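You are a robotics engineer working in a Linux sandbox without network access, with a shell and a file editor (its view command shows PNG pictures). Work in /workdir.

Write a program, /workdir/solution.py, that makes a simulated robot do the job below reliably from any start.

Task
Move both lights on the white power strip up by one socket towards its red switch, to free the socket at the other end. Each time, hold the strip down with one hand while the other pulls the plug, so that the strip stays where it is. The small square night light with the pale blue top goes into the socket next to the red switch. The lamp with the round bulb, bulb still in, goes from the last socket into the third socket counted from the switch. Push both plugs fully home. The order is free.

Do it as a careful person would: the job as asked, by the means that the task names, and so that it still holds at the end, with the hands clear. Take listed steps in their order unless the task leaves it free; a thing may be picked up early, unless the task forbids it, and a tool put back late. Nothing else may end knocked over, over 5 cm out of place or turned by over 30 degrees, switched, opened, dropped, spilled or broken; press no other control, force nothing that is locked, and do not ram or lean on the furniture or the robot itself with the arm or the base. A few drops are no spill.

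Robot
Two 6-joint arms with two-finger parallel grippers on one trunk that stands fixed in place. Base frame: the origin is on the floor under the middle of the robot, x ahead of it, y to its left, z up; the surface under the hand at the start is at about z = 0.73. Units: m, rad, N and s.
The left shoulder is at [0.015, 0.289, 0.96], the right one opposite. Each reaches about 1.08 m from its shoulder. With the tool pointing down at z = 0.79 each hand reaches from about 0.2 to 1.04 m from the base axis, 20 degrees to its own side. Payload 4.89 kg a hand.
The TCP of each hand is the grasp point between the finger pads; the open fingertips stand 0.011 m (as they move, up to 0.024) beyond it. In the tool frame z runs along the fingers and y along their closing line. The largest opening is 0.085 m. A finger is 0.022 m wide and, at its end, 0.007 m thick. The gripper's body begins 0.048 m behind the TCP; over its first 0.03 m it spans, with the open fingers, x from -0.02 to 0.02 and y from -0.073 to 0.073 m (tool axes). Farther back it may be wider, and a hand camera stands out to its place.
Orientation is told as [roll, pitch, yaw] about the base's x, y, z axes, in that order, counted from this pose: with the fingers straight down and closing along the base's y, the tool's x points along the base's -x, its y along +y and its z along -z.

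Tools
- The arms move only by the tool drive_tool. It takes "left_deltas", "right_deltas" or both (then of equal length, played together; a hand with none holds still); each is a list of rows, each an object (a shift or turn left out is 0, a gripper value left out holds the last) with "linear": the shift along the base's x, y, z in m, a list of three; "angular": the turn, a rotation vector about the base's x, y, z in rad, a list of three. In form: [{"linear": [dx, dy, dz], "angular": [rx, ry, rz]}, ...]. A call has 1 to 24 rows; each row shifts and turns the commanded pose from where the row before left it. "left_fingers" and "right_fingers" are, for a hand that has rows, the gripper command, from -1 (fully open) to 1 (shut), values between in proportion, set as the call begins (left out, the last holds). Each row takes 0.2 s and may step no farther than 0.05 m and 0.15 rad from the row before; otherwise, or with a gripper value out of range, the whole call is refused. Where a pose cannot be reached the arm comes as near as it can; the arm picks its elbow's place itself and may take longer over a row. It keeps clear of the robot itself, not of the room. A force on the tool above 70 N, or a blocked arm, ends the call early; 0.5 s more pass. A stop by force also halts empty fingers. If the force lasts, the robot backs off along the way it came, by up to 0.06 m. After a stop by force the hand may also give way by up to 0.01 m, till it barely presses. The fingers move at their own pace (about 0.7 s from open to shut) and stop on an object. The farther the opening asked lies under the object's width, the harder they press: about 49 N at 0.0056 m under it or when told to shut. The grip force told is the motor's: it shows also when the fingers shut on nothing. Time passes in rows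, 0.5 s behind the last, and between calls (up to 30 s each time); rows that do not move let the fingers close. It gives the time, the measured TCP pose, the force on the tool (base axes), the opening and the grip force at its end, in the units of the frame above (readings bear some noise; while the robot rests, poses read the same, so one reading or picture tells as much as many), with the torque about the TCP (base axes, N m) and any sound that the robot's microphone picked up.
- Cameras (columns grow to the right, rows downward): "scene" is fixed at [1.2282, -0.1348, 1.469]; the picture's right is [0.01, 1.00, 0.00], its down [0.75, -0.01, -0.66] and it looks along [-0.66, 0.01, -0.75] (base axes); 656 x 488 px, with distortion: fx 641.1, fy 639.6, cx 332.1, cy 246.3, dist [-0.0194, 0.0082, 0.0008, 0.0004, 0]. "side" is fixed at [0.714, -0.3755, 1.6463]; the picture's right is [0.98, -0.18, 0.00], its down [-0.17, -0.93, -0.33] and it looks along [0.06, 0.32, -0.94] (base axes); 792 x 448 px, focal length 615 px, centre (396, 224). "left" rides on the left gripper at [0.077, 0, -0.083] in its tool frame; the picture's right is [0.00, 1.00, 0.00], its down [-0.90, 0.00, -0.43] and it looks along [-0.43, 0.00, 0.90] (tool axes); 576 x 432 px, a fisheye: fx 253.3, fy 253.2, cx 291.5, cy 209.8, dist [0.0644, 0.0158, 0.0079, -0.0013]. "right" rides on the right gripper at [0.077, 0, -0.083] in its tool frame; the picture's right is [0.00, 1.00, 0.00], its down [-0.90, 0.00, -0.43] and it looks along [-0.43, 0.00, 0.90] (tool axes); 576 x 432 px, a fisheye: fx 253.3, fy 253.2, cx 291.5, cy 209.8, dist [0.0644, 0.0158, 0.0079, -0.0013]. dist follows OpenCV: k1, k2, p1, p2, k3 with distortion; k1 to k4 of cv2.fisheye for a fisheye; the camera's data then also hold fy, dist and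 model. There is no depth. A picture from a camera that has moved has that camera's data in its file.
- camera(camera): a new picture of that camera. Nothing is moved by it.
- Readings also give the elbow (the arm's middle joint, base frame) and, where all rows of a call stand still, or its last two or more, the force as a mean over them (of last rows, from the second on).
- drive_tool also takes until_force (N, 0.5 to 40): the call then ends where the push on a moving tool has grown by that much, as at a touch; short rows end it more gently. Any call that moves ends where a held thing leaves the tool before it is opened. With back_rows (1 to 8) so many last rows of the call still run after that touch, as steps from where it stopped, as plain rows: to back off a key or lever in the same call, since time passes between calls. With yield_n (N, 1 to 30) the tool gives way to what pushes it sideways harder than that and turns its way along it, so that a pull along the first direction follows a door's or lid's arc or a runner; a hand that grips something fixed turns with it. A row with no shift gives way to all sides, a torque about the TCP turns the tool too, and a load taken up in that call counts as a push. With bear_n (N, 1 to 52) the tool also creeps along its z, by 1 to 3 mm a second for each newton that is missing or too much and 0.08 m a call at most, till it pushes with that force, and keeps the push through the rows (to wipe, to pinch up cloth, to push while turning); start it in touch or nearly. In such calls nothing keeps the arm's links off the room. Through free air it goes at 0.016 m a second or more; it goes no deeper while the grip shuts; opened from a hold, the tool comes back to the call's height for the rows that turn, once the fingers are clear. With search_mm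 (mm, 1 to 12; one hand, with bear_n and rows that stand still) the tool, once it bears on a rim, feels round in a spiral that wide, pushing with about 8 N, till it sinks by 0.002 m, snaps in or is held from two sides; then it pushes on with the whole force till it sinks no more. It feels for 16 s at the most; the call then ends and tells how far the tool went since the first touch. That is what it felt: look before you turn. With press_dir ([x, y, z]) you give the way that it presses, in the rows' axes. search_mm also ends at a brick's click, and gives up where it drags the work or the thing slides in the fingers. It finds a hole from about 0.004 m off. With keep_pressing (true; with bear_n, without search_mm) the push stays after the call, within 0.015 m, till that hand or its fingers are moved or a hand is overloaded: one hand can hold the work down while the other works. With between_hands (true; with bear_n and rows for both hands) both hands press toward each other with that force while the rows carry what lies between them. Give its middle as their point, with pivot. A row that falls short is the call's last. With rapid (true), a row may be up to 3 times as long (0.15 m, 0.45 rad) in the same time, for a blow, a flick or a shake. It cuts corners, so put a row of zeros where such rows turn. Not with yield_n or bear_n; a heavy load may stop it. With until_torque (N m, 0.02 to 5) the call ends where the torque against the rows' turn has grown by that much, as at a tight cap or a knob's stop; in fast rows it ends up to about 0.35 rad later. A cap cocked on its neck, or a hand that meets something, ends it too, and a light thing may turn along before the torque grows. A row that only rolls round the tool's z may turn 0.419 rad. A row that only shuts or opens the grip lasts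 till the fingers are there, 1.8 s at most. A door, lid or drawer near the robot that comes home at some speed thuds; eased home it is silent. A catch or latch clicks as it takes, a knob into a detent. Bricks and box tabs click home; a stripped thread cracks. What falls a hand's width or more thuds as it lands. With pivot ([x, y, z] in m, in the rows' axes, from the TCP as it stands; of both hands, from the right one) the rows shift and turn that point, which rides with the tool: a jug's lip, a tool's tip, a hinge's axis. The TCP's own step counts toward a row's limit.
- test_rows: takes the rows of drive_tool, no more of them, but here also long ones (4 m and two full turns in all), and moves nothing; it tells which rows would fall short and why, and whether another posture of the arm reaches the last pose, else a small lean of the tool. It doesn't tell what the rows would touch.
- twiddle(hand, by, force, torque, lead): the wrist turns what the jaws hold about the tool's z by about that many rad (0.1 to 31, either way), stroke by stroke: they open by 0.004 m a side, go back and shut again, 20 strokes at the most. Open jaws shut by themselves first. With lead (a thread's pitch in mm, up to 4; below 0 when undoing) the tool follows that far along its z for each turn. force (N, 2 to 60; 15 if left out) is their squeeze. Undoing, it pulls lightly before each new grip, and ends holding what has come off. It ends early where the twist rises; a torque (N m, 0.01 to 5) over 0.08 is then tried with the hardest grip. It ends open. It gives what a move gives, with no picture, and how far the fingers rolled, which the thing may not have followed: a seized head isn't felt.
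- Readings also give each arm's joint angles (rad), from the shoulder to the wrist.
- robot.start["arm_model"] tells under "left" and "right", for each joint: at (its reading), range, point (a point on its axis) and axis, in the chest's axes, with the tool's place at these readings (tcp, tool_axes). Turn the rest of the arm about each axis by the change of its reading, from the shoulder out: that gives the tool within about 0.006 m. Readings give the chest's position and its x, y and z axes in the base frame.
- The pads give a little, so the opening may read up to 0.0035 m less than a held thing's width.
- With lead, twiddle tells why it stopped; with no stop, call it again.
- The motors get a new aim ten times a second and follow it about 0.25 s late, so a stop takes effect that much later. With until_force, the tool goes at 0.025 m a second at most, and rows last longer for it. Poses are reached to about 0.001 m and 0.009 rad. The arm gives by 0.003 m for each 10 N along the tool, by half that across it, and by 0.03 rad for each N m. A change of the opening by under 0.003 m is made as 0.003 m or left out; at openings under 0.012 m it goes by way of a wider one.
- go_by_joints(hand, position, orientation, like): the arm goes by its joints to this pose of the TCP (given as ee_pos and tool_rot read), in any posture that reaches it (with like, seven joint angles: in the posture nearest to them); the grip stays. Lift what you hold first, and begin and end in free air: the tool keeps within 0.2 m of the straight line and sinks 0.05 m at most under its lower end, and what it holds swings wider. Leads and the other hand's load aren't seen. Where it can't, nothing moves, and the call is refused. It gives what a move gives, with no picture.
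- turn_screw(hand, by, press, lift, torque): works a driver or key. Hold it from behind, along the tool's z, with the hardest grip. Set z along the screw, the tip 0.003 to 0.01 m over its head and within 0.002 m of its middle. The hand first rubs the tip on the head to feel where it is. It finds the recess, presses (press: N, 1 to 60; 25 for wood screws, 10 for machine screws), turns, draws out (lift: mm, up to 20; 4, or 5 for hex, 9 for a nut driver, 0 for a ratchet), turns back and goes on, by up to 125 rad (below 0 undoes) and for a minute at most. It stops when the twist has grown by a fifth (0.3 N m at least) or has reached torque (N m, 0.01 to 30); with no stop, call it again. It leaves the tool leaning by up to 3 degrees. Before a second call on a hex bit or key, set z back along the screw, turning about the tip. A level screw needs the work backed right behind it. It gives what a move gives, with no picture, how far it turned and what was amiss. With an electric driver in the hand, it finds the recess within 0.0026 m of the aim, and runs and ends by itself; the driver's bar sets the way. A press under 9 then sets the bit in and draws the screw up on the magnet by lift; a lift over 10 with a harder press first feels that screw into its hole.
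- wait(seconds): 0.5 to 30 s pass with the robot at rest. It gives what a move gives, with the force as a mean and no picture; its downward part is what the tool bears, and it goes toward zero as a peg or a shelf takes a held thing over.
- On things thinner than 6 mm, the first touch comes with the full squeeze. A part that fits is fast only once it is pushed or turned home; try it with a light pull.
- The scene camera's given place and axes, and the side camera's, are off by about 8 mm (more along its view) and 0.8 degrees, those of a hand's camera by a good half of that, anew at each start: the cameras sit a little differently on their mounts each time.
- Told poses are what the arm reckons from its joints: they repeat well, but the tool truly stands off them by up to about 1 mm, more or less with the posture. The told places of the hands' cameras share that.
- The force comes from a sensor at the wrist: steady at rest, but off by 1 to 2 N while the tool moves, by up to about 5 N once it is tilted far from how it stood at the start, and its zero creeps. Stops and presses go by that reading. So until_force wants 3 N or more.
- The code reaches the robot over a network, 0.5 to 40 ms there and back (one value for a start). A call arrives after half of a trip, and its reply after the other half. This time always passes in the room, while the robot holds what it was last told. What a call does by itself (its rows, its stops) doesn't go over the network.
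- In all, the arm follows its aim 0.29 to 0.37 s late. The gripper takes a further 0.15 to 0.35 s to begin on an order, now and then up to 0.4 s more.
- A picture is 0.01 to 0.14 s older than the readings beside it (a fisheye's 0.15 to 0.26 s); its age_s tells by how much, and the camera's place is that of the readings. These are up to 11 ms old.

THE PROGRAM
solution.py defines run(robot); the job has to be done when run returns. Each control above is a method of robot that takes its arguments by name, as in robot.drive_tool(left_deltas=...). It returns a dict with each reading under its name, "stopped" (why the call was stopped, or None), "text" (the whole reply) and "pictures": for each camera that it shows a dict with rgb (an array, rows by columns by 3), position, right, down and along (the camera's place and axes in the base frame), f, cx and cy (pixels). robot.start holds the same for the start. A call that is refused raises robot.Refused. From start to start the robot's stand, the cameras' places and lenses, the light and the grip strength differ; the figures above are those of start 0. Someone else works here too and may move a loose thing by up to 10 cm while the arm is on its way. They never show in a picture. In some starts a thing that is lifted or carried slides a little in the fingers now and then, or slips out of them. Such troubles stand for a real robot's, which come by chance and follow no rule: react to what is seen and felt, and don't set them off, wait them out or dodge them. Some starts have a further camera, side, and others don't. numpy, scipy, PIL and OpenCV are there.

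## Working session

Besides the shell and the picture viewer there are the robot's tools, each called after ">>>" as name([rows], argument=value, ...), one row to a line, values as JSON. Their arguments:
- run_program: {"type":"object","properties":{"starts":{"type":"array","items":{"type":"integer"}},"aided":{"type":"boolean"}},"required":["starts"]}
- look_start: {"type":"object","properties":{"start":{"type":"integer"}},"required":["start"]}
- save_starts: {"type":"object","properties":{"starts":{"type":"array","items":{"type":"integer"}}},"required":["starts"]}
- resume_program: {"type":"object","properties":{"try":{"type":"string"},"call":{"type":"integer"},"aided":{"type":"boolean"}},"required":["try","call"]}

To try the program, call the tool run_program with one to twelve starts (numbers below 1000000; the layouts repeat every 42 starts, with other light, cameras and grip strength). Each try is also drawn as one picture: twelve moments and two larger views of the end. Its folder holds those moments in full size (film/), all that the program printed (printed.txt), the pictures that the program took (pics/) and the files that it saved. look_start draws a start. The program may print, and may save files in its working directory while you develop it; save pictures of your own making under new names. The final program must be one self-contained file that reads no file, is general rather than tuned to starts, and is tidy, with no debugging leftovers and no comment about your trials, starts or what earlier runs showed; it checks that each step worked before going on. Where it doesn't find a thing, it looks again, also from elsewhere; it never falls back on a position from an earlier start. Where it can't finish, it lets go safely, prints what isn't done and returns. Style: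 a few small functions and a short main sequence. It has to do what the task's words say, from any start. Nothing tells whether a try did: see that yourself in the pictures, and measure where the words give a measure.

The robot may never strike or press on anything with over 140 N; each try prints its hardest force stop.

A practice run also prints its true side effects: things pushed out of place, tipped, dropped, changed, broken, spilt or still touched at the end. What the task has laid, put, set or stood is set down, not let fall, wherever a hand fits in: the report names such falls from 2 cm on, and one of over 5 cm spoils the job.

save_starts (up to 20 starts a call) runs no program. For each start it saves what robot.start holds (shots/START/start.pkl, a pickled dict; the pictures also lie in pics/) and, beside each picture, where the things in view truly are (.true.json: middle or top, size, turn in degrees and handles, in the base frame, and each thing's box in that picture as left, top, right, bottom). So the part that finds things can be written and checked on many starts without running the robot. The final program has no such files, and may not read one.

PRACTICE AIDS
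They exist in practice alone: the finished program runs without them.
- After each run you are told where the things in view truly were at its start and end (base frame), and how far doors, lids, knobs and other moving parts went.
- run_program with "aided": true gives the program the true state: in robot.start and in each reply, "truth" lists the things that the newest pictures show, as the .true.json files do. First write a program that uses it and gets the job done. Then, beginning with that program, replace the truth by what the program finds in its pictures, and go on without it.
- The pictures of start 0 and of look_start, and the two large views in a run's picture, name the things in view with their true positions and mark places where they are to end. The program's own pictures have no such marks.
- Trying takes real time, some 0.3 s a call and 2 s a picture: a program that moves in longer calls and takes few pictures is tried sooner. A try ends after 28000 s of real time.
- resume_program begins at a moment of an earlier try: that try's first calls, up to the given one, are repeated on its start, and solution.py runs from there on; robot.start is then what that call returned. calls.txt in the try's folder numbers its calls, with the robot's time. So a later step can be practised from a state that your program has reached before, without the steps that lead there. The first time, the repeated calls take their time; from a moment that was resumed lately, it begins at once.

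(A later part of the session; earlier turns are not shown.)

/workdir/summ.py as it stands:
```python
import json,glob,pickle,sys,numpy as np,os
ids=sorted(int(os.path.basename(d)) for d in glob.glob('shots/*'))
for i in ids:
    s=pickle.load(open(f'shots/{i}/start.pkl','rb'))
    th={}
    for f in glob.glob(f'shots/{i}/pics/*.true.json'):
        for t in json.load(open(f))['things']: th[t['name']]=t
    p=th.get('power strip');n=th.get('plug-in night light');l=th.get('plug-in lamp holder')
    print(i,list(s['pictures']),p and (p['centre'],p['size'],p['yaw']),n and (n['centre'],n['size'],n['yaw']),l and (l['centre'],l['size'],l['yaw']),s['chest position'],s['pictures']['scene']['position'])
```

View /workdir/pics/z.png

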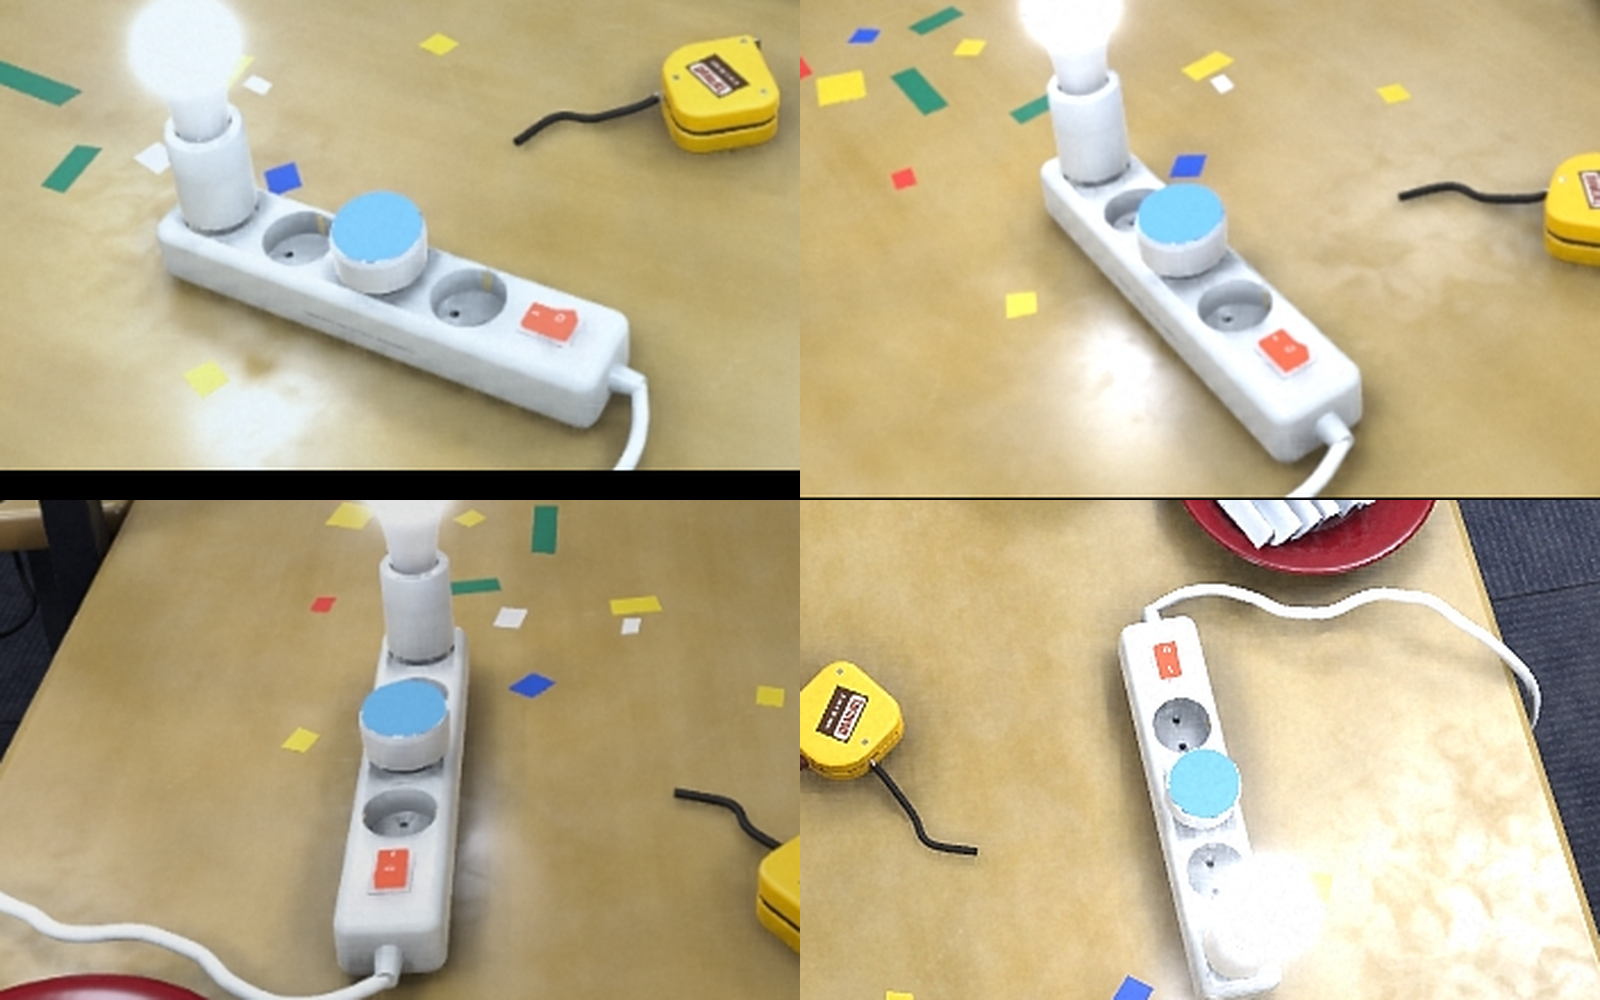

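```bash
mkdir -p /workdir/dev; cd /workdir
cat > dev/lib.py <<'E'
import time
import numpy as np
from scipy.spatial.transform import Rotation as Rot
np.set_printoptions(precision=4, suppress=True, linewidth=200)
R0 = np.diag([-1.0, 1.0, -1.0])
UP = np.array([0, 0, 1.0])

def lean(az, tilt):
    return Rot.from_euler('yz', [-tilt, az], degrees=True).as_matrix() @ R0

class Rig:
    def __init__(s, robot):
        s.robot = robot; s.r = robot.start
    def pos(s, h): return np.array(s.r[h + '_ee_pos'])
    def rot(s, h): return Rot.from_euler('xyz', s.r[h + '_tool_rot']).as_matrix() @ R0
    def force(s, h): return np.array(s.r[h + '_contact_force'])
    def show(s, tag, hs=('left', 'right')):
        r = s.r
        print(f"[{tag}] t={r['t']} stopped={r['stopped']}")
        for h in hs:
            print('   ', h[0], s.pos(h), np.array(r[h + '_tool_rot']), 'F', s.force(h), 'T', r[h + '_wrist_torque'], 'o', r[h + '_opening'], r[h + '_grip_force'])
    def drive(s, **k):
        s.r = s.robot.drive_tool(**k); return s.r
    def rows(s, h, p, R, n):
        d = (np.array(p) - s.pos(h)) / n
        w = np.zeros(3) if R is None else Rot.from_matrix(R @ s.rot(h).T).as_rotvec() / n
        return [{'linear': d.tolist(), 'angular': w.tolist()}] * n
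    def go(s, step=0.04, turn=0.13, extra={}, **goals):
        n = 1
        for h, (p, R) in goals.items():
            r = s.rows(h, p, R, 1)[0]
            n = max(n, int(np.ceil(np.linalg.norm(r['linear']) / step)), int(np.ceil(np.linalg.norm(r['angular']) / turn)))
        rows = {h + '_deltas': s.rows(h, p, R, n) for h, (p, R) in goals.items()}
        for i in range(0, n, 24):
            s.drive(**{k: v[i:i + 24] for k, v in rows.items()}, **extra)
            if s.r['stopped']: break
        return s.r
    def shift(s, h, d, n=1, still=0, **k):
        return s.drive(**{h + '_deltas': [{'linear': (np.array(d) / n).tolist()}] * n + [{}] * still}, **k)
    def grip(s, h, w, n=1):
        return s.drive(**{h + '_deltas': [{}] * n, h + '_fingers': float(np.clip(1 - 2 * w / 0.085, -1, 1))})
    def cam(s, c):
        r = s.robot.camera(camera=c)
        s.last = r
        return r['pictures'][c]
    def truth(s, c='scene'):
        r = s.robot.camera(camera=c)
        for t in r.get('truth', []):
            if any(k in t['name'] for k in ('power strip', 'plug-in', 'bulb')):
                print('      T', t['name'], t['centre'], t.get('yaw'), t.get('tilt'), t.get('foot_top_z'))
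E
cat > dev/e1.py <<'E'
def run(robot):
    g = Rig(robot)
    print(type(robot.start['truth']), str(robot.start['truth'])[:300])
    c = np.array([0.875, -0.13, 0.77])
    t = time.time()
    g.go(right=(c + [-0.03, -0.04, 0.2], lean(0, 10)))
    print(time.time() - t, list(g.r), list(g.r['pictures'])); print(g.r['text'])
    g.cam('right'); print(g.last['text'], list(g.last))
    g.go(right=(c + [-0.02, 0.02, 0.1], lean(0, 10)))
    g.show('a'); g.cam('right')
    g.go(right=(c + [-0.03, 0.0, 0.08], lean(0, 30)), extra={'right_fingers': -0.55})
    g.show('b'); g.cam('right')
    for az, tilt, dy in [(-90, 40, .051), (-90, 40, -.0255), (-90, 50, -.0255), (-80, 45, -.0255), (-65, 40, -.0255), (-65, 40, -.051), (-90, 60, -.051)]:
        r = robot.test_rows(left_deltas=g.rows('left', c + [0, dy, 0.02], lean(az, tilt), 8))
        print(az, tilt, dy, {k: v for k, v in r.items() if k != 'pictures'})
    g.go(left=(c + [0, 0.14, 0.1], lean(-90, 40)), extra={'left_fingers': 0.2})
    g.show('c'); g.cam('left'); g.cam('scene'); g.cam('side')
E
cat dev/lib.py dev/e1.py > solution.py
```

```text
(no output)
```

>>> run_program(starts=[0], aided=true)

```text
start 0: the program ran to its end; ended at 9 s after 17 calls; force stops 0; side effects: none; picture: runs/003_start0/film.png
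truly, at the start (base frame, m): power strip middle [0.875, -0.13, 0.75], turned -90.0 degrees; plug-in night light middle [0.875, -0.13, 0.77], turned -90.0 degrees; plug-in lamp holder middle [0.875, -0.232, 0.783], turned -90.0 degrees; third strip socket middle [0.875, -0.181, 0.733], slid to 0.0 (shut 0.0, open 0.0); steel nail middle [0.435, -0.197, 0.835], turned -97.0 degrees; steel nail middle [0.458, -0.013, 0.835], turned -97.0 degrees; steel nail middle [0.441, -0.15, 0.835], turned -97.0 degrees; steel nail middle [0.453, -0.057, 0.835], turned -97.0 degrees; frosted plastic glass middle [0.598, 0.041, 0.763], turned -70.0 degrees; plastic spoon middle [0.417, 0.204, 0.785], turned -149.0 degrees; steel nail middle [0.445, -0.103, 0.835], turned -97.0 degrees; large plastic mug middle [0.401, 0.211, 0.773], turned 120.0 degrees; white tape marker middle [0.635, -0.529, 0.73], turned -152.0 degrees; measuring tape hook middle [0.611, -0.019, 0.747], slid to -0.0 (shut 0.0, open 0.045); yellow tape marker middle [0.66, -0.509, 0.73], turned -128.0 degrees; tape measure middle [0.651, -0.028, 0.747], turned -143.0 degrees
truly, at the end (base frame, m): power strip middle [0.875, -0.13, 0.75], turned -90.0 degrees; plug-in night light middle [0.875, -0.13, 0.77], turned -90.0 degrees; plug-in lamp holder middle [0.875, -0.232, 0.783], turned -90.0 degrees; third strip socket middle [0.875, -0.181, 0.733], slid to 0.0 (shut 0.0, open 0.0); led light bulb middle [0.875, -0.232, 0.857], turned -90.0 degrees; power strip switch middle [0.875, -0.033, 0.772], turned to 12.0 degrees (shut -12.0, open 12.0); blue tape marker middle [0.808, -0.244, 0.73], turned -134.0 degrees; yellow tape marker middle [0.947, -0.195, 0.73], turned -114.0 degrees; wrist strap middle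 [0.693, -0.1, 0.736]; crumpled tissue middle [0.993, 0.105, 0.747], its own corners [[0.968, 0.05, 0.752], [0.959, 0.044, 0.759], [1.058, 0.075, 0.739], [1.054, 0.074, 0.734]], 28% lying open; deep plastic plate middle [1.012, 0.115, 0.746], turned -90.0 degrees; white tape marker middle [0.824, -0.325, 0.73], turned -104.0 degrees; white tape marker middle [0.742, -0.309, 0.73], turned -99.0 degrees; yellow tape marker middle [0.659, -0.222, 0.73], turned -101.0 degrees; tape measure middle [0.651, -0.028, 0.747], turned -143.0 degrees; plastic bowl middle [0.844, 0.226, 0.761], turned -90.0 degrees
truly, parts that move: third strip socket slides from 0 (shut) to 0 (open) mm: 0 at the start, 0 to 0 on the way, 0 at the end; measuring tape hook slides from 0 (shut) to 45 (open) mm: -0 at the start, -0 to -0 on the way, -0 at the end; power strip switch turns from -12 (shut) to 12 (open) degrees: 12 at the start, 12 to 12 on the way, 12 at the end; tape lock slider slides from 0 (shut) to 7 (open) mm: 0 at the start, 0 to 0 on the way, 0 at the end; first strip socket slides from 0 (shut) to 0 (open) mm: 0 at the start, 0 to 0 on the way, 0 at the end
in night light', 'centre': [0.875, -0.13, 0.77], 'size': [0.049, 0.049, 0.07], 'yaw': -90.0, 'tilt': 0, 'foot_top_z': [0.735, 0.805]}, {'name': 'plug-in lamp holder', 'centre': [0.875, -0.232, 0.783], 'size': [0.041, 0.041, 0.095], 'yaw': -90.0, 'tilt': 0, 'foot_top_z': [0.735, 0.831]}, {'name': 'third strip socket', 'centre': [0.875, -0.181, 0.733], 'moves': 'slides', 'axis': [0.0, -1.0, 0.0], 'now': 0.0, 'shut_open': [0.0, 0.0]}, {'name': 'led light bulb', 'centre': [0.875, -0.232, 0.857], 'size': [0.047, 0.047, 0.098], 'yaw': -90.0, 'tilt': 0, 'foot_top_z': [0.808, 0.906]}, {'name': 'power strip switch', 'centre': [0.875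, -0.033, 0.772], 'moves': 'turns', 'axis': [1.0, 0.0, 0.0], 'pivot': [0.875, -0.033, 0.771], 'now': 12.0, 'shut_open': [-12.0, 12.0]}, {'name': 'blue tape marker', 'centre': [0.808, -0.244, 0.73], 'size': [0.022, 0.019, 0.0], 'yaw': -134.0, 'tilt': 0, 'foot_top_z': [0.73, 0.73]}, {'name': 'yellow tape marker', 'centre': [0.947, -0.195, 0.73], 'size': [0.017, 0.016, 0.0], 'yaw': -114.0, 'tilt': 0, 'foot_top_z': [0.73, 0.73]}, {'name': 'wrist strap', 'centre': [0.693, -0.1, 0.736], 'corners': [[0.727, -0.13, 0.733], [0.668, -0.061, 0.746], [0.668, -0.061, 0.746], [0.727, -0.13, 0.733]], 'top_z': 0.746}, {'name': 'white tape marker', 'centre': [0.824, -0.325, 0.73], 'size': [0.022, 0.018, 0.0], 'yaw': -104.0, 'tilt': 0, 'foot_top_z': [0.73, 0.73]}, {'name': 'white tape marker', 'centre': [0.742, -0.309, 0.73], 'size': [0.018, 0.011, 0.0], 'yaw': -99.0, 'tilt': 0, 'foot_top_z': [0.73, 0.73]}, {'name': 'yellow tape marker', 'centre': [0.659, -0.222, 0.73], 'size': [0.019, 0.017, 0.0], 'yaw': -101.0, 'tilt': 0, 'foot_top_z': [0.73, 0.73]}, {'name': 'tape measure', 'centre': [0.651, -0.028, 0.747], 'size': [0.069, 0.066, 0.034], 'yaw': -143.0, 'tilt': 0, 'foot_top_z': [0.73, 0.764]}, {'name': 'steel nail', 'centre': [0.458, -0.013, 0.835], 'size': [0.005, 0.005, 0.073], 'yaw': -97.0, 'tilt': 0, 'foot_top_z': [0.798, 0.871]}, {'name': 'yellow tape marker', 'centre': [0.738, -0.335, 0.73], 'size': [0.034, 0.019, 0.0], 'yaw': -173.0, 'tilt': 0, 'foot_top_z': [0.73, 0.73]}, {'name': 'tape lock slider', 'centre': [0.619, -0.047, 0.747], 'moves': 'slides', 'axis': [-0.6, 0.8, 0.0], 'now': 0.0, 'shut_open': [0.0, 0.007]}]}
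[c] t=9.2 stopped=None
    l [0.8748 0.0101 0.871 ] [-0.002 -0.702 -1.569] F [0.6 0.  2.4] T [0.19, 0.05, -0.06] o 0.034 0.0
    r [ 0.8448 -0.1299  0.8505] [ 0.002 -0.524 -0.003] F [-0.3 -1.2  0.1] T [0.13, 0.0, 0.1] o 0.0664 0.2
```

```bash
cd /workdir/runs/003_start0; ls . pics film; cat calls.txt | cut -c1-200; sed "s/'truth': .*//" printed.txt | cut -c1-600
```

```text
.:
calls.txt
film
film.png
pics
printed.txt
solution.py

film:
00_0s.png
01_0s.png
02_6s.png
03_6s.png
04_6s.png
05_6s.png
06_9s.png
07_9s.png
08_9s.png
09_9s.png
10_9s.png
11_9s.png

pics:
000_left.json
000_left.png
000_right.json
000_right.png
000_scene.json
000_scene.png
000_side.json
000_side.png
002_right.json
002_right.png
004_right.json
004_right.png
007_right.json
007_right.png
016_left.json
016_left.png
017_scene.json
017_scene.png
018_side.json
018_side.png
1 2.9 s drive_tool
2 2.9 s camera
3 4.2 s drive_tool
4 4.2 s camera
5 6.0 s drive_tool
6 6.0 s camera
7 6.0 s test_rows
8 6.0 s test_rows
9 6.0 s test_rows
10 6.0 s test_rows
11 6.0 s test_rows
12 6.0 s test_rows
13 6.0 s test_rows
14 9.2 s drive_tool
15 9.2 s camera
16 9.2 s camera
17 9.2 s camera
<class 'list'> [{'name': 'power strip', 'centre': [0.875, -0.13, 0.75], 'size': [0.262, 0.053, 0.04], 'yaw': -90.0, 'tilt': 0, 'foot_top_z': [0.73, 0.77]}, {'name': 'plug-in night light', 'centre': [0.875, -0.13, 0.77], 'size': [0.049, 0.049, 0.07], 'yaw': -90.0, 'tilt': 0, 'foot_top_z': [0.735, 0.805]}, {'name': 
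3.2127013206481934 ['stopped', 'text', 't', 'left_ee_pos', 'left_tool_rot', 'left_contact_force', 'left_wrist_torque', 'left_opening', 'left_grip_force', 'left_joint angles', 'left_elbow', 'right_ee_pos', 'right_tool_rot', 'right_contact_force', 'right_wrist_torque', 'right_opening', 'right_grip_force', 'right_joint angles', 'right_elbow', "right joints allow a turn about the tool's z of", 'chest position', 'chest axes', 'truth', 'pictures'] []
t: 2.9
left_ee_pos: [0.5489, 0.11, 1.0397]
left_tool_rot: [-0.002, 0.002, -0.002]
left_contact_force: [-0.1, 0.0, -0.3]
left_wrist_torque: [0.01, -0.01, -0.01]
left_opening: 0.0853
left_grip_force: 0.1
left_joint angles: [0.33, 0.197, 0.0, 1.62, 1.815, 1.569, 0.328]
left_elbow: [0.136, 0.386, 1.377]
right_ee_pos: [0.8455, -0.1689, 0.9702]
right_tool_rot: [-0.004, -0.171, 0.002]
right_contact_force: [-0.2, -0.7, -0.3]
right_wrist_torque: [0.11, -0.03, 0.03]
right_opening: 0.0853
right_grip_force: 0.1
right_joint angles: [0.155, 0.756, 0.0, 1.014, 1.939, 1.599, 0.15]
right_elbow: [0.347, -0.3681, 1.2689]
right joints allow a turn about the tool's z of: [2.793, -3.142]
chest position: [-0.0, 0.0001, 0.9599]
chest axes: [[1.0, 0.0001, 0.0001], [-0.0001, 1.0, -0.0001], [-0.0001, 0.0001, 1.0]]
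taken ['stopped', 'text', 'taken', 'truth', 'pictures']
[a] t=4.2 stopped=None
    l [0.5491 0.1103 1.0395] [-0.002  0.002 -0.002] F [ 0.3 -0.3 -0.3] T [0.05, 0.05, 0.0] o 0.0853 0.1
    r [ 0.8551 -0.1109  0.8701] [ 0.005 -0.178  0.   ] F [ 0.  -0.6  0.1] T [0.1, -0.01, 0.01] o 0.0853 0.0
[b] t=6.0 stopped=None
    l [0.549  0.1099 1.0395] [-0.002  0.002 -0.002] F [ 0.2 -0.5  0. ] T [0.07, 0.03, 0.0] o 0.0853 0.1
    r [ 0.8447 -0.13    0.8505] [ 0.002 -0.524 -0.003] F [ 0.2 -0.5  0.2] T [0.06, 0.08, 0.06] o 0.0664 0.1
-90 40 0.051 {'stopped': None, 'text': 'every row is in reach', 'every row is in reach': '', 
-90 40 -0.0255 {'stopped': None, 'text': 'every row is in reach', 'every row is in reach': '', 
-90 50 -0.0255 {'stopped': None, 'text': 'every row is in reach', 'every row is in reach': '', 
-80 45 -0.0255 {'stopped': None, 'text': 'every row is in reach', 'every row is in reach': '', 
-65 40 -0.0255 {'stopped': None, 'text': 'every row is in reach', 'every row is in reach': '', 
-65 40 -0.051 {'stopped': None, 'text': 'left hand would fall short: row 8 (row 8: the arm would meet the other arm; short by 0.029 m and 0.07 rad; no clear posture reaches the last pose from here; it does with the tool turned by [-0.209, -0.419, 0.244] rad about the base axes)', 'left hand would fall short': 'row 8 (row 8: the arm would meet the other arm; short by 0.029 m and 0.07 rad; no clear posture reaches the last pose from here; it does with the tool turned by [-0.209, -0.419, 0.244] rad about the base axes)', 
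-90 60 -0.051 {'stopped': None, 'text': 'every row is in reach', 'every row is in reach': '', 
[c] t=9.2 stopped=None
    l [0.8748 0.0101 0.871 ] [-0.002 -0.702 -1.569] F [0.6 0.  2.4] T [0.19, 0.05, -0.06] o 0.034 0.0
    r [ 0.8448 -0.1299  0.8505] [ 0.002 -0.524 -0.003] F [-0.3 -1.2  0.1] T [0.13, 0.0, 0.1] o 0.0664 0.2
```

View /workdir/runs/003_start0/film.png

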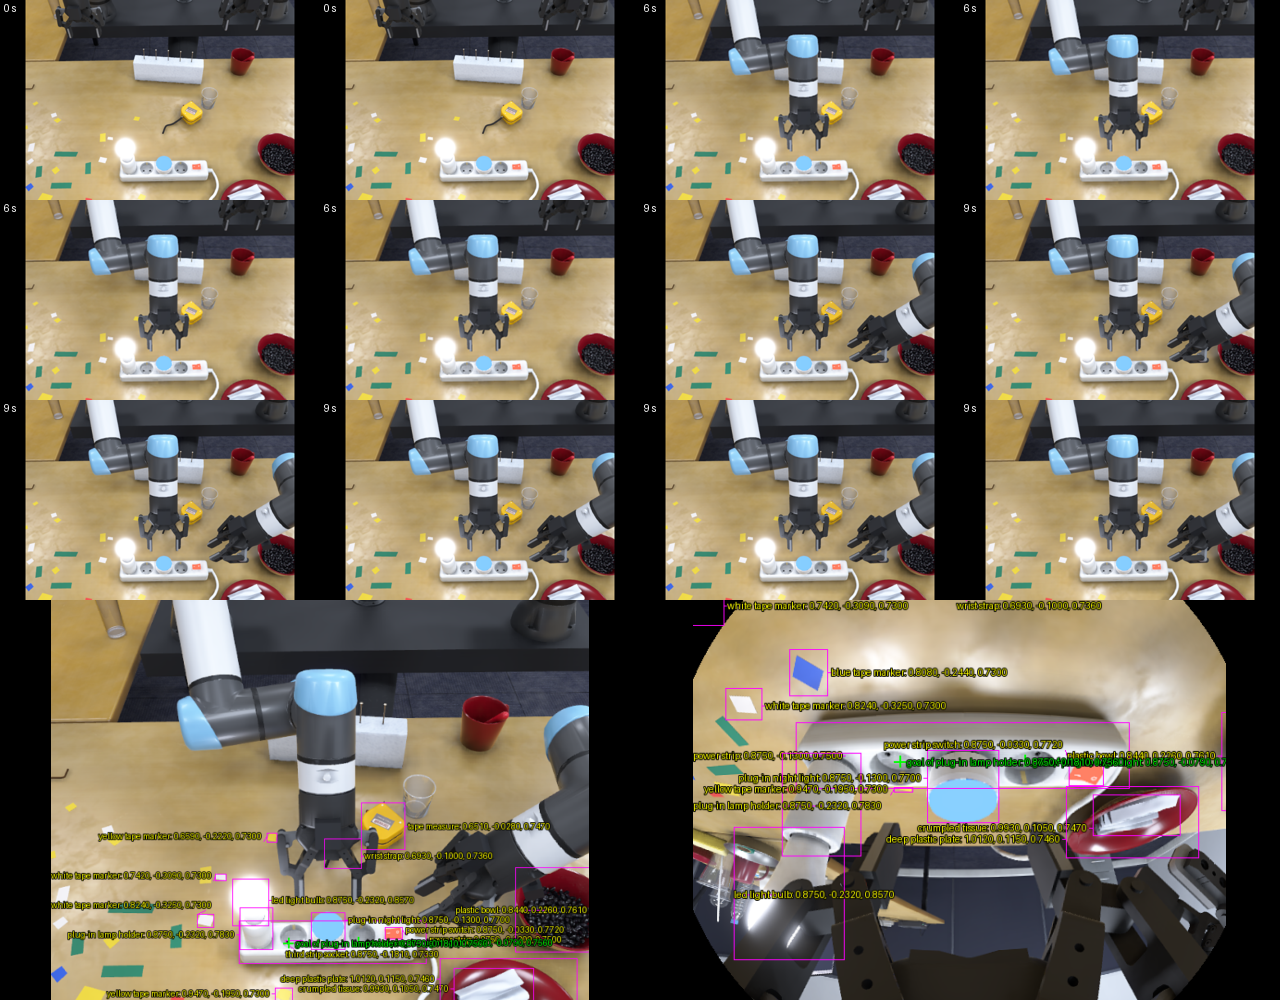

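```bash
cd /workdir; cat > dev/mont.py <<'E'
import sys
from PIL import Image
out,cols,scale=sys.argv[1],int(sys.argv[2]),float(sys.argv[3])
ims=[]
for a in sys.argv[4:]:
    f,*c=a.split(':')
    im=Image.open(f).convert('RGB')
    if c: im=im.crop(tuple(map(int,c[0].split(','))))
    ims.append(im.resize((int(im.width*scale),int(im.height*scale)),Image.LANCZOS))
w=max(i.width for i in ims);h=max(i.height for i in ims)
W=Image.new('RGB',(w*cols,h*((len(ims)+cols-1)//cols)))
for j,i in enumerate(ims): W.paste(i,(w*(j%cols),h*(j//cols)))
W.save(out,quality=90)
E
P=runs/003_start0/pics; python3 dev/mont.py pics/a.jpg 2 1.3 $P/002_right.png $P/004_right.png $P/007_right.png $P/016_left.png
```

```text
(no output)
```

View /workdir/pics/a.jpg

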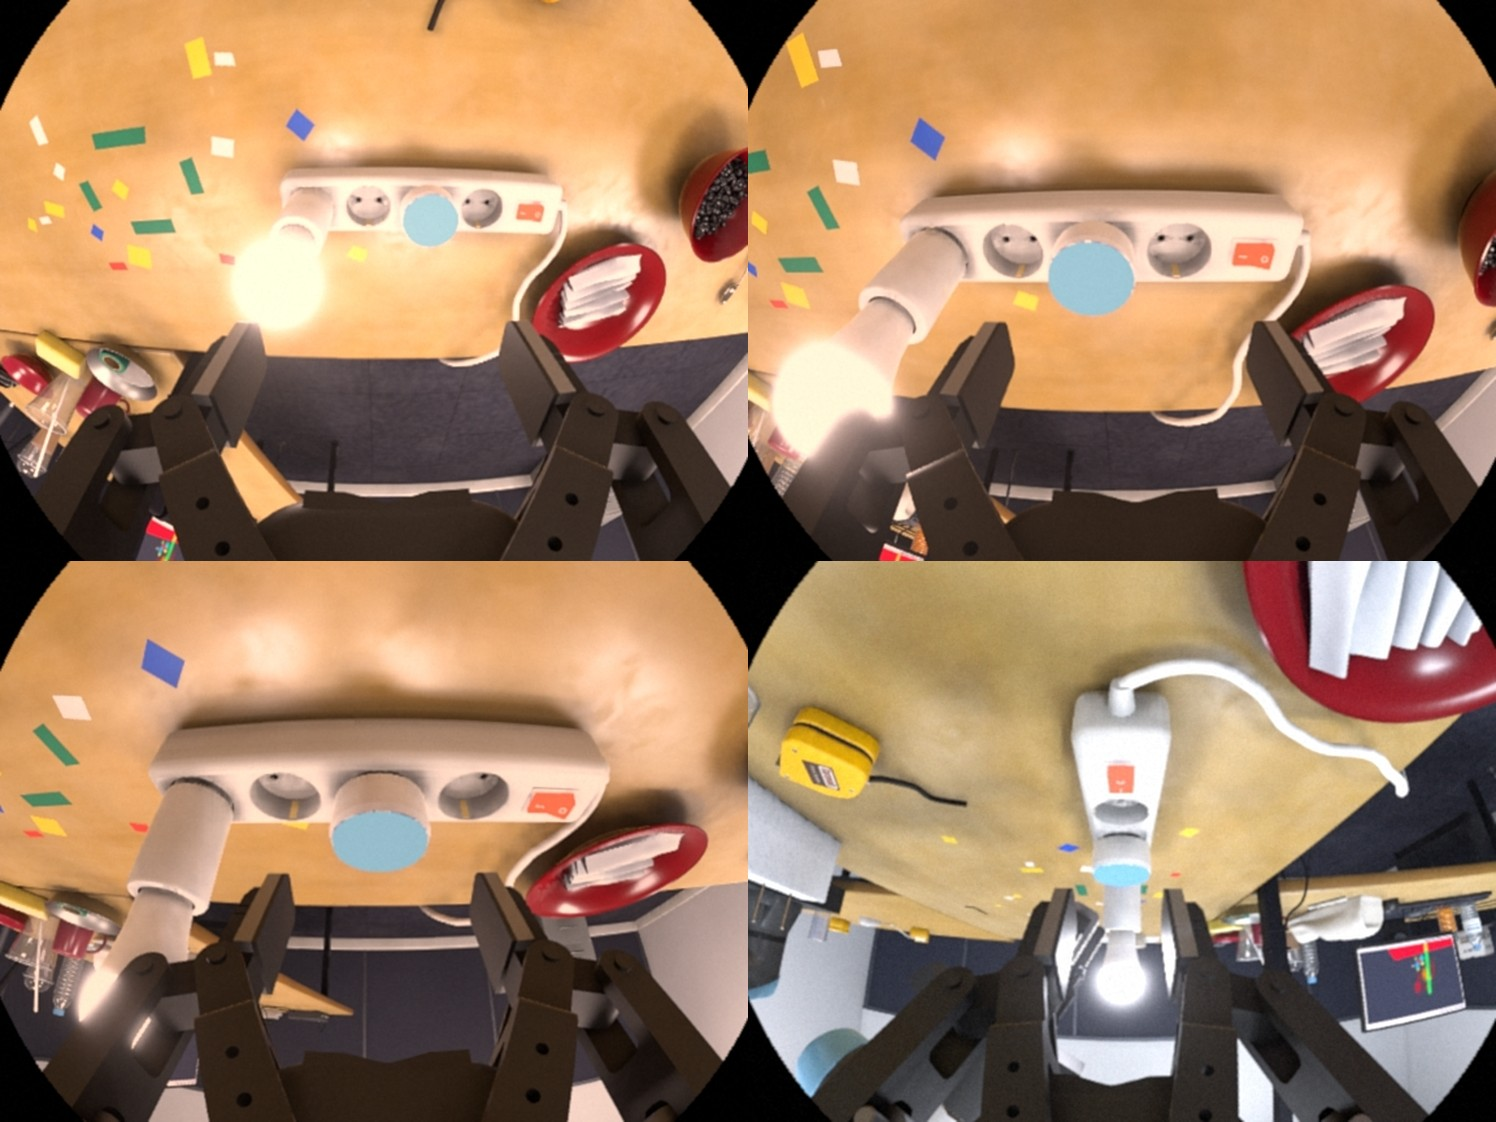

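```bash
cd /workdir
cat > dev/e2.py <<'E'
def find(r, name):
    return [t for t in r['truth'] if t['name'] == name][0]

def run(robot):
    g = Rig(robot)
    c = np.array(find(robot.start, 'power strip')['centre']) + [0, 0, 0.02]
    RL = lean(-90, 40); RR = lean(0, 30)
    tip = RL @ [0.011, 0, 0.0225]
    hold = c + [0, 0.064, 0] - tip
    g.go(right=(c + [-0.06, 0.0, 0.2], RR), left=(hold + [0, 0.05, 0.2], RL), extra={'right_fingers': -0.5, 'left_fingers': 0.25})
    g.truth()
    g.go(right=(c + [-0.02, 0.0, 0.07], RR), left=(hold + [0, 0, 0.012], RL))
    g.show('above')
    g.shift('left', [0, 0, -0.02], 10, until_force=4); g.show('touch'); print(g.r['text'][-400:])
    g.drive(left_deltas=[{}] * 2); g.show('still')
    g.drive(left_deltas=[{}] * 5, bear_n=40, press_dir=[0, 0, -1], keep_pressing=True); g.show('bear'); print(g.r['text'][-400:])
    g.cam('left'); g.truth()
    g.go(right=(c + [0, 0.0, 0.028], RR), step=0.01); g.show('around')
    g.cam('right')
    g.grip('right', 0, 3); g.show('grip')
    g.cam('right')
    for i in range(8):
        g.shift('right', [0, 0, 0.003], 1, 2); g.show('pull')
    g.truth()
    g.shift('right', [0, 0, 0.018], 3, 2); g.show('out')
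    g.truth(); g.cam('right'); g.cam('left')
    g.shift('left', [0, 0, 0.02], 4, 0); g.show('release')
    g.shift('left', [0, 0.07, 0.02], 4, 0); g.show('away')
    g.shift('right', [0, 0.051, 0.0], 4, 0); g.show('over')
    g.truth(); g.cam('right'); g.cam('left')
    g.shift('right', [0, 0, -0.04], 16, until_force=5); g.show('down', ['right'])
    for i in range(12):
        g.shift('right', [0, 0, -0.003], 1, 2); g.show('push', ['right'])
        if g.force('right')[2] > 48: break
    g.truth(); g.cam('right'); g.cam('left')
    g.shift('right', [0, 0, 0.008], 2); g.show('ease', ['right'])
    g.grip('right', 0.064); g.show('open', ['right'])
    g.shift('right', [-0.03, 0, 0.05], 4)
    g.truth()
E
cat dev/lib.py dev/e2.py > solution.py
```

```text
(no output)
```

>>> run_program(starts=[0], aided=true)

```text
start 0: the program ran to its end; ended at 53 s after 51 calls; force stops 0; side effects: none; picture: runs/004_start0/film.png
truly, at the start (base frame, m): power strip middle [0.875, -0.13, 0.75], turned -90.0 degrees; plug-in night light middle [0.875, -0.13, 0.77], turned -90.0 degrees; plug-in lamp holder middle [0.875, -0.232, 0.783], turned -90.0 degrees; third strip socket middle [0.875, -0.181, 0.733], slid to 0.0 (shut 0.0, open 0.0); steel nail middle [0.435, -0.197, 0.835], turned -97.0 degrees; steel nail middle [0.458, -0.013, 0.835], turned -97.0 degrees; steel nail middle [0.441, -0.15, 0.835], turned -97.0 degrees; steel nail middle [0.453, -0.057, 0.835], turned -97.0 degrees; frosted plastic glass middle [0.598, 0.041, 0.763], turned -70.0 degrees; plastic spoon middle [0.417, 0.204, 0.785], turned -149.0 degrees; steel nail middle [0.445, -0.103, 0.835], turned -97.0 degrees; large plastic mug middle [0.401, 0.211, 0.773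], turned 120.0 degrees; white tape marker middle [0.635, -0.529, 0.73], turned -152.0 degrees; measuring tape hook middle [0.611, -0.019, 0.747], slid to -0.0 (shut 0.0, open 0.045); yellow tape marker middle [0.66, -0.509, 0.73], turned -128.0 degrees; tape measure middle [0.651, -0.028, 0.747], turned -143.0 degrees
truly, at the end (base frame, m): power strip middle [0.879, -0.142, 0.75], turned -93.0 degrees; plug-in night light middle [0.879, -0.143, 0.77], turned -92.0 degrees; first strip socket middle [0.882, -0.091, 0.733], slid to 0.0 (shut 0.0, open 0.0); plug-in lamp holder middle [0.874, -0.244, 0.783], turned -92.0 degrees; power strip switch middle [0.884, -0.045, 0.772], turned to 12.0 degrees (shut -12.0, open 12.0); crumpled tissue middle [0.993, 0.105, 0.747], its own corners [[0.968, 0.05, 0.752], [0.959, 0.044, 0.759], [1.058, 0.075, 0.739], [1.054, 0.074, 0.734]], 28% lying open; led light bulb middle [0.874, -0.244, 0.857], turned -92.0 degrees; wrist strap middle [0.693, -0.1, 0.736]; deep plastic plate middle [1.012, 0.115, 0.746], turned -90.0 degrees; blue tape marker middle [0.808, -0.244, 0.73], turned -134.0 degrees; yellow tape marker middle [0.947, -0.195, 0.73], turned -114.0 degrees; tape measure middle [0.651, -0.028, 0.747], turned -143.0 degrees; plastic bowl middle [0.844, 0.226, 0.761], turned -90.0 degrees; tape lock slider middle [0.619, -0.047, 0.747], slid to 0.0 (shut 0.0, open 0.007); yellow tape marker middle [0.659, -0.222, 0.73], turned -101.0 degrees; white tape marker middle [0.742, -0.309, 0.73], turned -99.0 degrees
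truly, parts that move: third strip socket slides from 0 (shut) to 0 (open) mm: 0 at the start, 0 to 0 on the way, 0 at the end; measuring tape hook slides from 0 (shut) to 45 (open) mm: -0 at the start, -0 to -0 on the way, -0 at the end; power strip switch turns from -12 (shut) to 12 (open) degrees: 12 at the start, 12 to 12 on the way, 12 at the end; tape lock slider slides from 0 (shut) to 7 (open) mm: 0 at the start, 0 to 0 on the way, 0 at the end; first strip socket slides from 0 (shut) to 0 (open) mm: 0 at the start, 0 to 0 on the way, 0 at the end
93  0.8319] [-0.009 -0.529  0.002] F [ 0.1 -0.8  0.4] T [0.11, 0.08, 0.1] o 0.0 39.0
[push] t=37.5 stopped=None
    r [ 0.8581 -0.0793  0.8288] [-0.009 -0.529  0.002] F [ 0.5 -0.7  0.4] T [0.09, 0.12, 0.08] o 0.0 39.2
[push] t=38.7 stopped=None
    r [ 0.8581 -0.0793  0.8258] [-0.009 -0.529  0.002] F [ 0.3 -0.8  0.2] T [0.11, 0.08, 0.07] o 0.0 39.1
[push] t=39.9 stopped=None
    r [ 0.8582 -0.0792  0.8226] [-0.009 -0.529  0.002] F [ 0.2 -0.4  0.4] T [0.06, 0.09, 0.04] o 0.0 39.4
[push] t=41.1 stopped=None
    r [ 0.8581 -0.0792  0.8204] [-0.009 -0.529  0.002] F [ 0.5 -0.6  0.2] T [0.06, 0.11, 0.05] o 0.0 39.1
[push] t=42.3 stopped=None
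    r [ 0.858  -0.0791  0.8176] [-0.009 -0.529  0.002] F [ 0.3 -0.5  0.7] T [0.06, 0.11, 0.07] o 0.0 39.2
[push] t=43.5 stopped=None
    r [ 0.8579 -0.0793  0.8144] [-0.009 -0.529  0.002] F [ 0.2 -0.4  0.3] T [0.04, 0.08, 0.04] o 0.0 39.0
[push] t=44.6 stopped=None
    r [ 0.8582 -0.0791  0.8113] [-0.009 -0.529  0.002] F [ 0.3 -0.5  0.3] T [0.04, 0.08, 0.05] o 0.0 38.9
[push] t=45.8 stopped=None
    r [ 0.8583 -0.0791  0.8083] [-0.009 -0.529  0.002] F [ 0.4 -0.9  0.3] T [0.12, 0.1, 0.1] o 0.0 39.6
[push] t=47.0 stopped=None
    r [ 0.8583 -0.0792  0.8051] [-0.009 -0.529  0.002] F [ 0.7 -0.5  0.5] T [0.07, 0.14, 0.07] o 0.0 39.3
[push] t=48.2 stopped=None
    r [ 0.858  -0.0793  0.802 ] [-0.009 -0.529  0.002] F [ 0.  -0.7  0.5] T [0.08, 0.06, 0.08] o 0.0 38.6
[push] t=49.4 stopped=None
    r [ 0.8582 -0.0789  0.799 ] [-0.007 -0.529  0.002] F [ 0.4 -0.4  0.3] T [0.05, 0.11, 0.06] o 0.0 38.7
      T power strip [0.878, -0.13, 0.75] -93.0 0 [0.73, 0.77]
      T plug-in night light [0.878, -0.13, 0.77] -92.0 0 [0.735, 0.805]
      T plug-in lamp holder [0.873, -0.232, 0.783] -92.0 0 [0.735, 0.831]
      T power strip switch [0.882, -0.034, 0.772] None None None
      T led light bulb [0.873, -0.232, 0.857] -92.0 0 [0.808, 0.906]
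[ease] t=50.5 stopped=None
    r [ 0.8584 -0.0791  0.8067] [-0.009 -0.529  0.002] F [ 0.5 -0.5 -0.4] T [0.08, 0.07, 0.05] o 0.0 39.8
[open] t=52.0 stopped=None
    r [ 0.8583 -0.0794  0.8069] [-0.007 -0.529  0.004] F [ 0.6 -0.3 -0.3] T [0.04, 0.09, 0.02] o 0.0648 0.0
      T power strip [0.879, -0.142, 0.75] -93.0 0 [0.73, 0.77]
      T plug-in night light [0.879, -0.143, 0.77] -92.0 1 [0.735, 0.806]
      T plug-in lamp holder [0.874, -0.244, 0.783] -92.0 0 [0.735, 0.831]
      T power strip switch [0.884, -0.045, 0.772] None None None
      T led light bulb [0.874, -0.244, 0.857] -92.0 0 [0.808, 0.906]
```

```bash
cd /workdir/runs/004_start0; grep -v -e joint -e elbow -e chest -e '^right_' printed.txt | head -48 | cut -c1-260; ls pics | grep png
```

```text
      T power strip [0.875, -0.13, 0.75] -90.0 0 [0.73, 0.77]
      T plug-in night light [0.875, -0.13, 0.77] -90.0 0 [0.735, 0.805]
      T plug-in lamp holder [0.875, -0.232, 0.783] -90.0 0 [0.735, 0.831]
      T led light bulb [0.875, -0.232, 0.857] -90.0 0 [0.808, 0.906]
      T power strip switch [0.875, -0.033, 0.772] None None None
[above] t=5.2 stopped=None
    l [ 0.8751 -0.0604  0.8067] [ 0.001 -0.698 -1.571] F [1.1 0.5 2.1] T [0.13, 0.09, -0.1] o 0.0321 0.0
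    r [ 0.8551 -0.1307  0.8395] [-0.007 -0.525  0.002] F [-0.3 -0.8 -0.1] T [0.09, -0.01, 0.08] o 0.0645 0.1
[touch] t=7.5 stopped=stopped in row 9 (left hand): the force on the tool changed by as much as was asked; the commanded pose now lies on the row's line, as far along as the tool got
    l [ 0.8754 -0.0601  0.7945] [ 0.    -0.698 -1.571] F [1.2 0.2 3. ] T [0.25, 0.11, -0.1] o 0.0324 0.3
    r [ 0.855  -0.1305  0.8398] [-0.007 -0.527  0.002] F [ 0.1 -0.8  0.4] T [0.09, 0.06, 0.09] o 0.0645 0.1
6, 0.0, 1.361, 2.735, 1.689, 0.194]
stopped in row 9 (left hand): the force on the tool changed by as much as was asked; the commanded pose now lies on the row's line, as far along as the tool got
[still] t=8.5 stopped=None
    l [ 0.8752 -0.0602  0.7945] [ 0.001 -0.698 -1.571] F [1.  0.3 2.6] T [0.2, 0.09, -0.09] o 0.0321 0.1
    r [ 0.855  -0.1305  0.8398] [-0.007 -0.527  0.002] F [-0.1 -0.6  0.3] T [0.06, 0.02, 0.08] o 0.0645 0.1
[bear] t=11.0 stopped=None
    l [ 0.877  -0.0601  0.7939] [ 0.009 -0.719 -1.581] F [-2.6  0.7 39.3] T [0.02, 0.59, 0.01] o 0.034 5.3
    r [ 0.854  -0.1302  0.8408] [-0.007 -0.527  0.002] F [-0.3 -0.6  0.2] T [0.05, 0.0, 0.07] o 0.0645 0.1
t_mean force: [-0.08, -0.7, 0.3]
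      T power strip [0.878, -0.131, 0.75] -93.0 0 [0.73, 0.77]
      T plug-in night light [0.878, -0.131, 0.77] -92.0 0 [0.735, 0.805]
      T plug-in lamp holder [0.873, -0.233, 0.783] -92.0 0 [0.735, 0.831]
      T power strip switch [0.882, -0.034, 0.772] None None None
      T led light bulb [0.873, -0.233, 0.857] -92.0 0 [0.808, 0.906]
[around] t=11.6 stopped=stopped in row 1 (left hand): the held thing left the tool; the commanded pose is now the measured one
    l [ 0.8767 -0.0598  0.7942] [ 0.007 -0.719 -1.579] F [-2.5  1.3 38.7] T [-0.02, 0.6, -0.11] o 0.0308 4.0
    r [ 0.8573 -0.1304  0.834 ] [-0.009 -0.527  0.002] F [-0.1 -0.4  0.3] T [0.03, 0.05, 0.06] o 0.0645 0.1
[grip] t=14.5 stopped=None
    l [ 0.8767 -0.0598  0.7942] [ 0.007 -0.719 -1.579] F [-3.2  1.1 39.5] T [-0.01, 0.56, -0.06] o 0.0308 4.2
    r [ 0.8581 -0.13    0.833 ] [-0.009 -0.531  0.004] F [-0.1 -0.5  0.3] T [0.05, 0.06, 0.07] o 0.0 39.1
[pull] t=15.7 stopped=None
    l [ 0.8767 -0.0598  0.7942] [ 0.007 -0.719 -1.579] F [-3.   0.9 39.5] T [0.03, 0.59, -0.07] o 0.0308 4.0
    r [ 0.8583 -0.1307  0.8363] [-0.009 -0.531  0.004] F [ 0.2 -0.5 -0.1] T [0.06, 0.05, 0.04] o 0.0 38.8
[pull] t=16.9 stopped=None
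    l [ 0.8767 -0.0598  0.7942] [ 0.007 -0.719 -1.579] F [-3.1  1.1 39.2] T [-0.01, 0.57, -0.08] o 0.0308 3.5
    r [ 0.8585 -0.1305  0.8393] [-0.009 -0.531  0.004] F [ 0.2 -0.5 -0.4] T [0.06, 0.04, 0.05] o 0.0 39.0
[pull] t=18.1 stopped=None
    l [ 0.8767 -0.0598  0.7942] [ 0.007 -0.719 -1.579] F [-3.   1.2 39.1] T [-0.03, 0.58, -0.09] o 0.0308 3.3
    r [ 0.8584 -0.1303  0.8415] [-0.009 -0.531  0.004] F [ 0.5 -0.6 -0.6] T [0.06, 0.07, 0.05] o 0.0 39.0
[pull] t=19.3 stopped=None
    l [ 0.8767 -0.0598  0.7942] [ 0.007 -0.719 -1.579] F [-2.7  1.  39. ] T [-0.02, 0.61, -0.12] o 0.0308 3.3
    r [ 0.858  -0.1303  0.8448] [-0.009 -0.531  0.004] F [ 0.1 -1.1 -0.2] T [0.14, 0.02, 0.1] o 0.0 38.2
[pull] t=20.5 stopped=None
    l [ 0.8767 -0.0598  0.7942] [ 0.007 -0.719 -1.579] F [-3.   1.4 39.1] T [-0.05, 0.57, -0.08] o 0.0308 4.0
    r [ 0.8584 -0.1302  0.8479] [-0.009 -0.531  0.004] F [ 0.2 -0.8 -0.4] T [0.11, 0.01, 0.08] o 0.0 38.6
[pull] t=21.6 stopped=None
    l [ 0.8767 -0.0598  0.7942] [ 0.007 -0.719 -1.579] F [-2.7  1.1 39.2] T [-0.02, 0.6, -0.13] o 0.0308 3.8
000_left.png
000_right.png
000_scene.png
000_side.png
002_scene.png
008_left.png
009_scene.png
011_right.png
013_right.png
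024_scene.png
026_scene.png
027_right.png
028_left.png
033_scene.png
034_right.png
035_left.png
052_scene.png
053_right.png
054_left.png
058_scene.png
```

```bash
cd /workdir; P=runs/004_start0/pics; python3 dev/mont.py pics/a.jpg 2 2.4 $P/008_left.png:140,130,440,350 $P/009_scene.png:220,250,520,470 $P/011_right.png:200,80,500,300 $P/028_left.png:140,130,440,350
```

```text
(no output)
```

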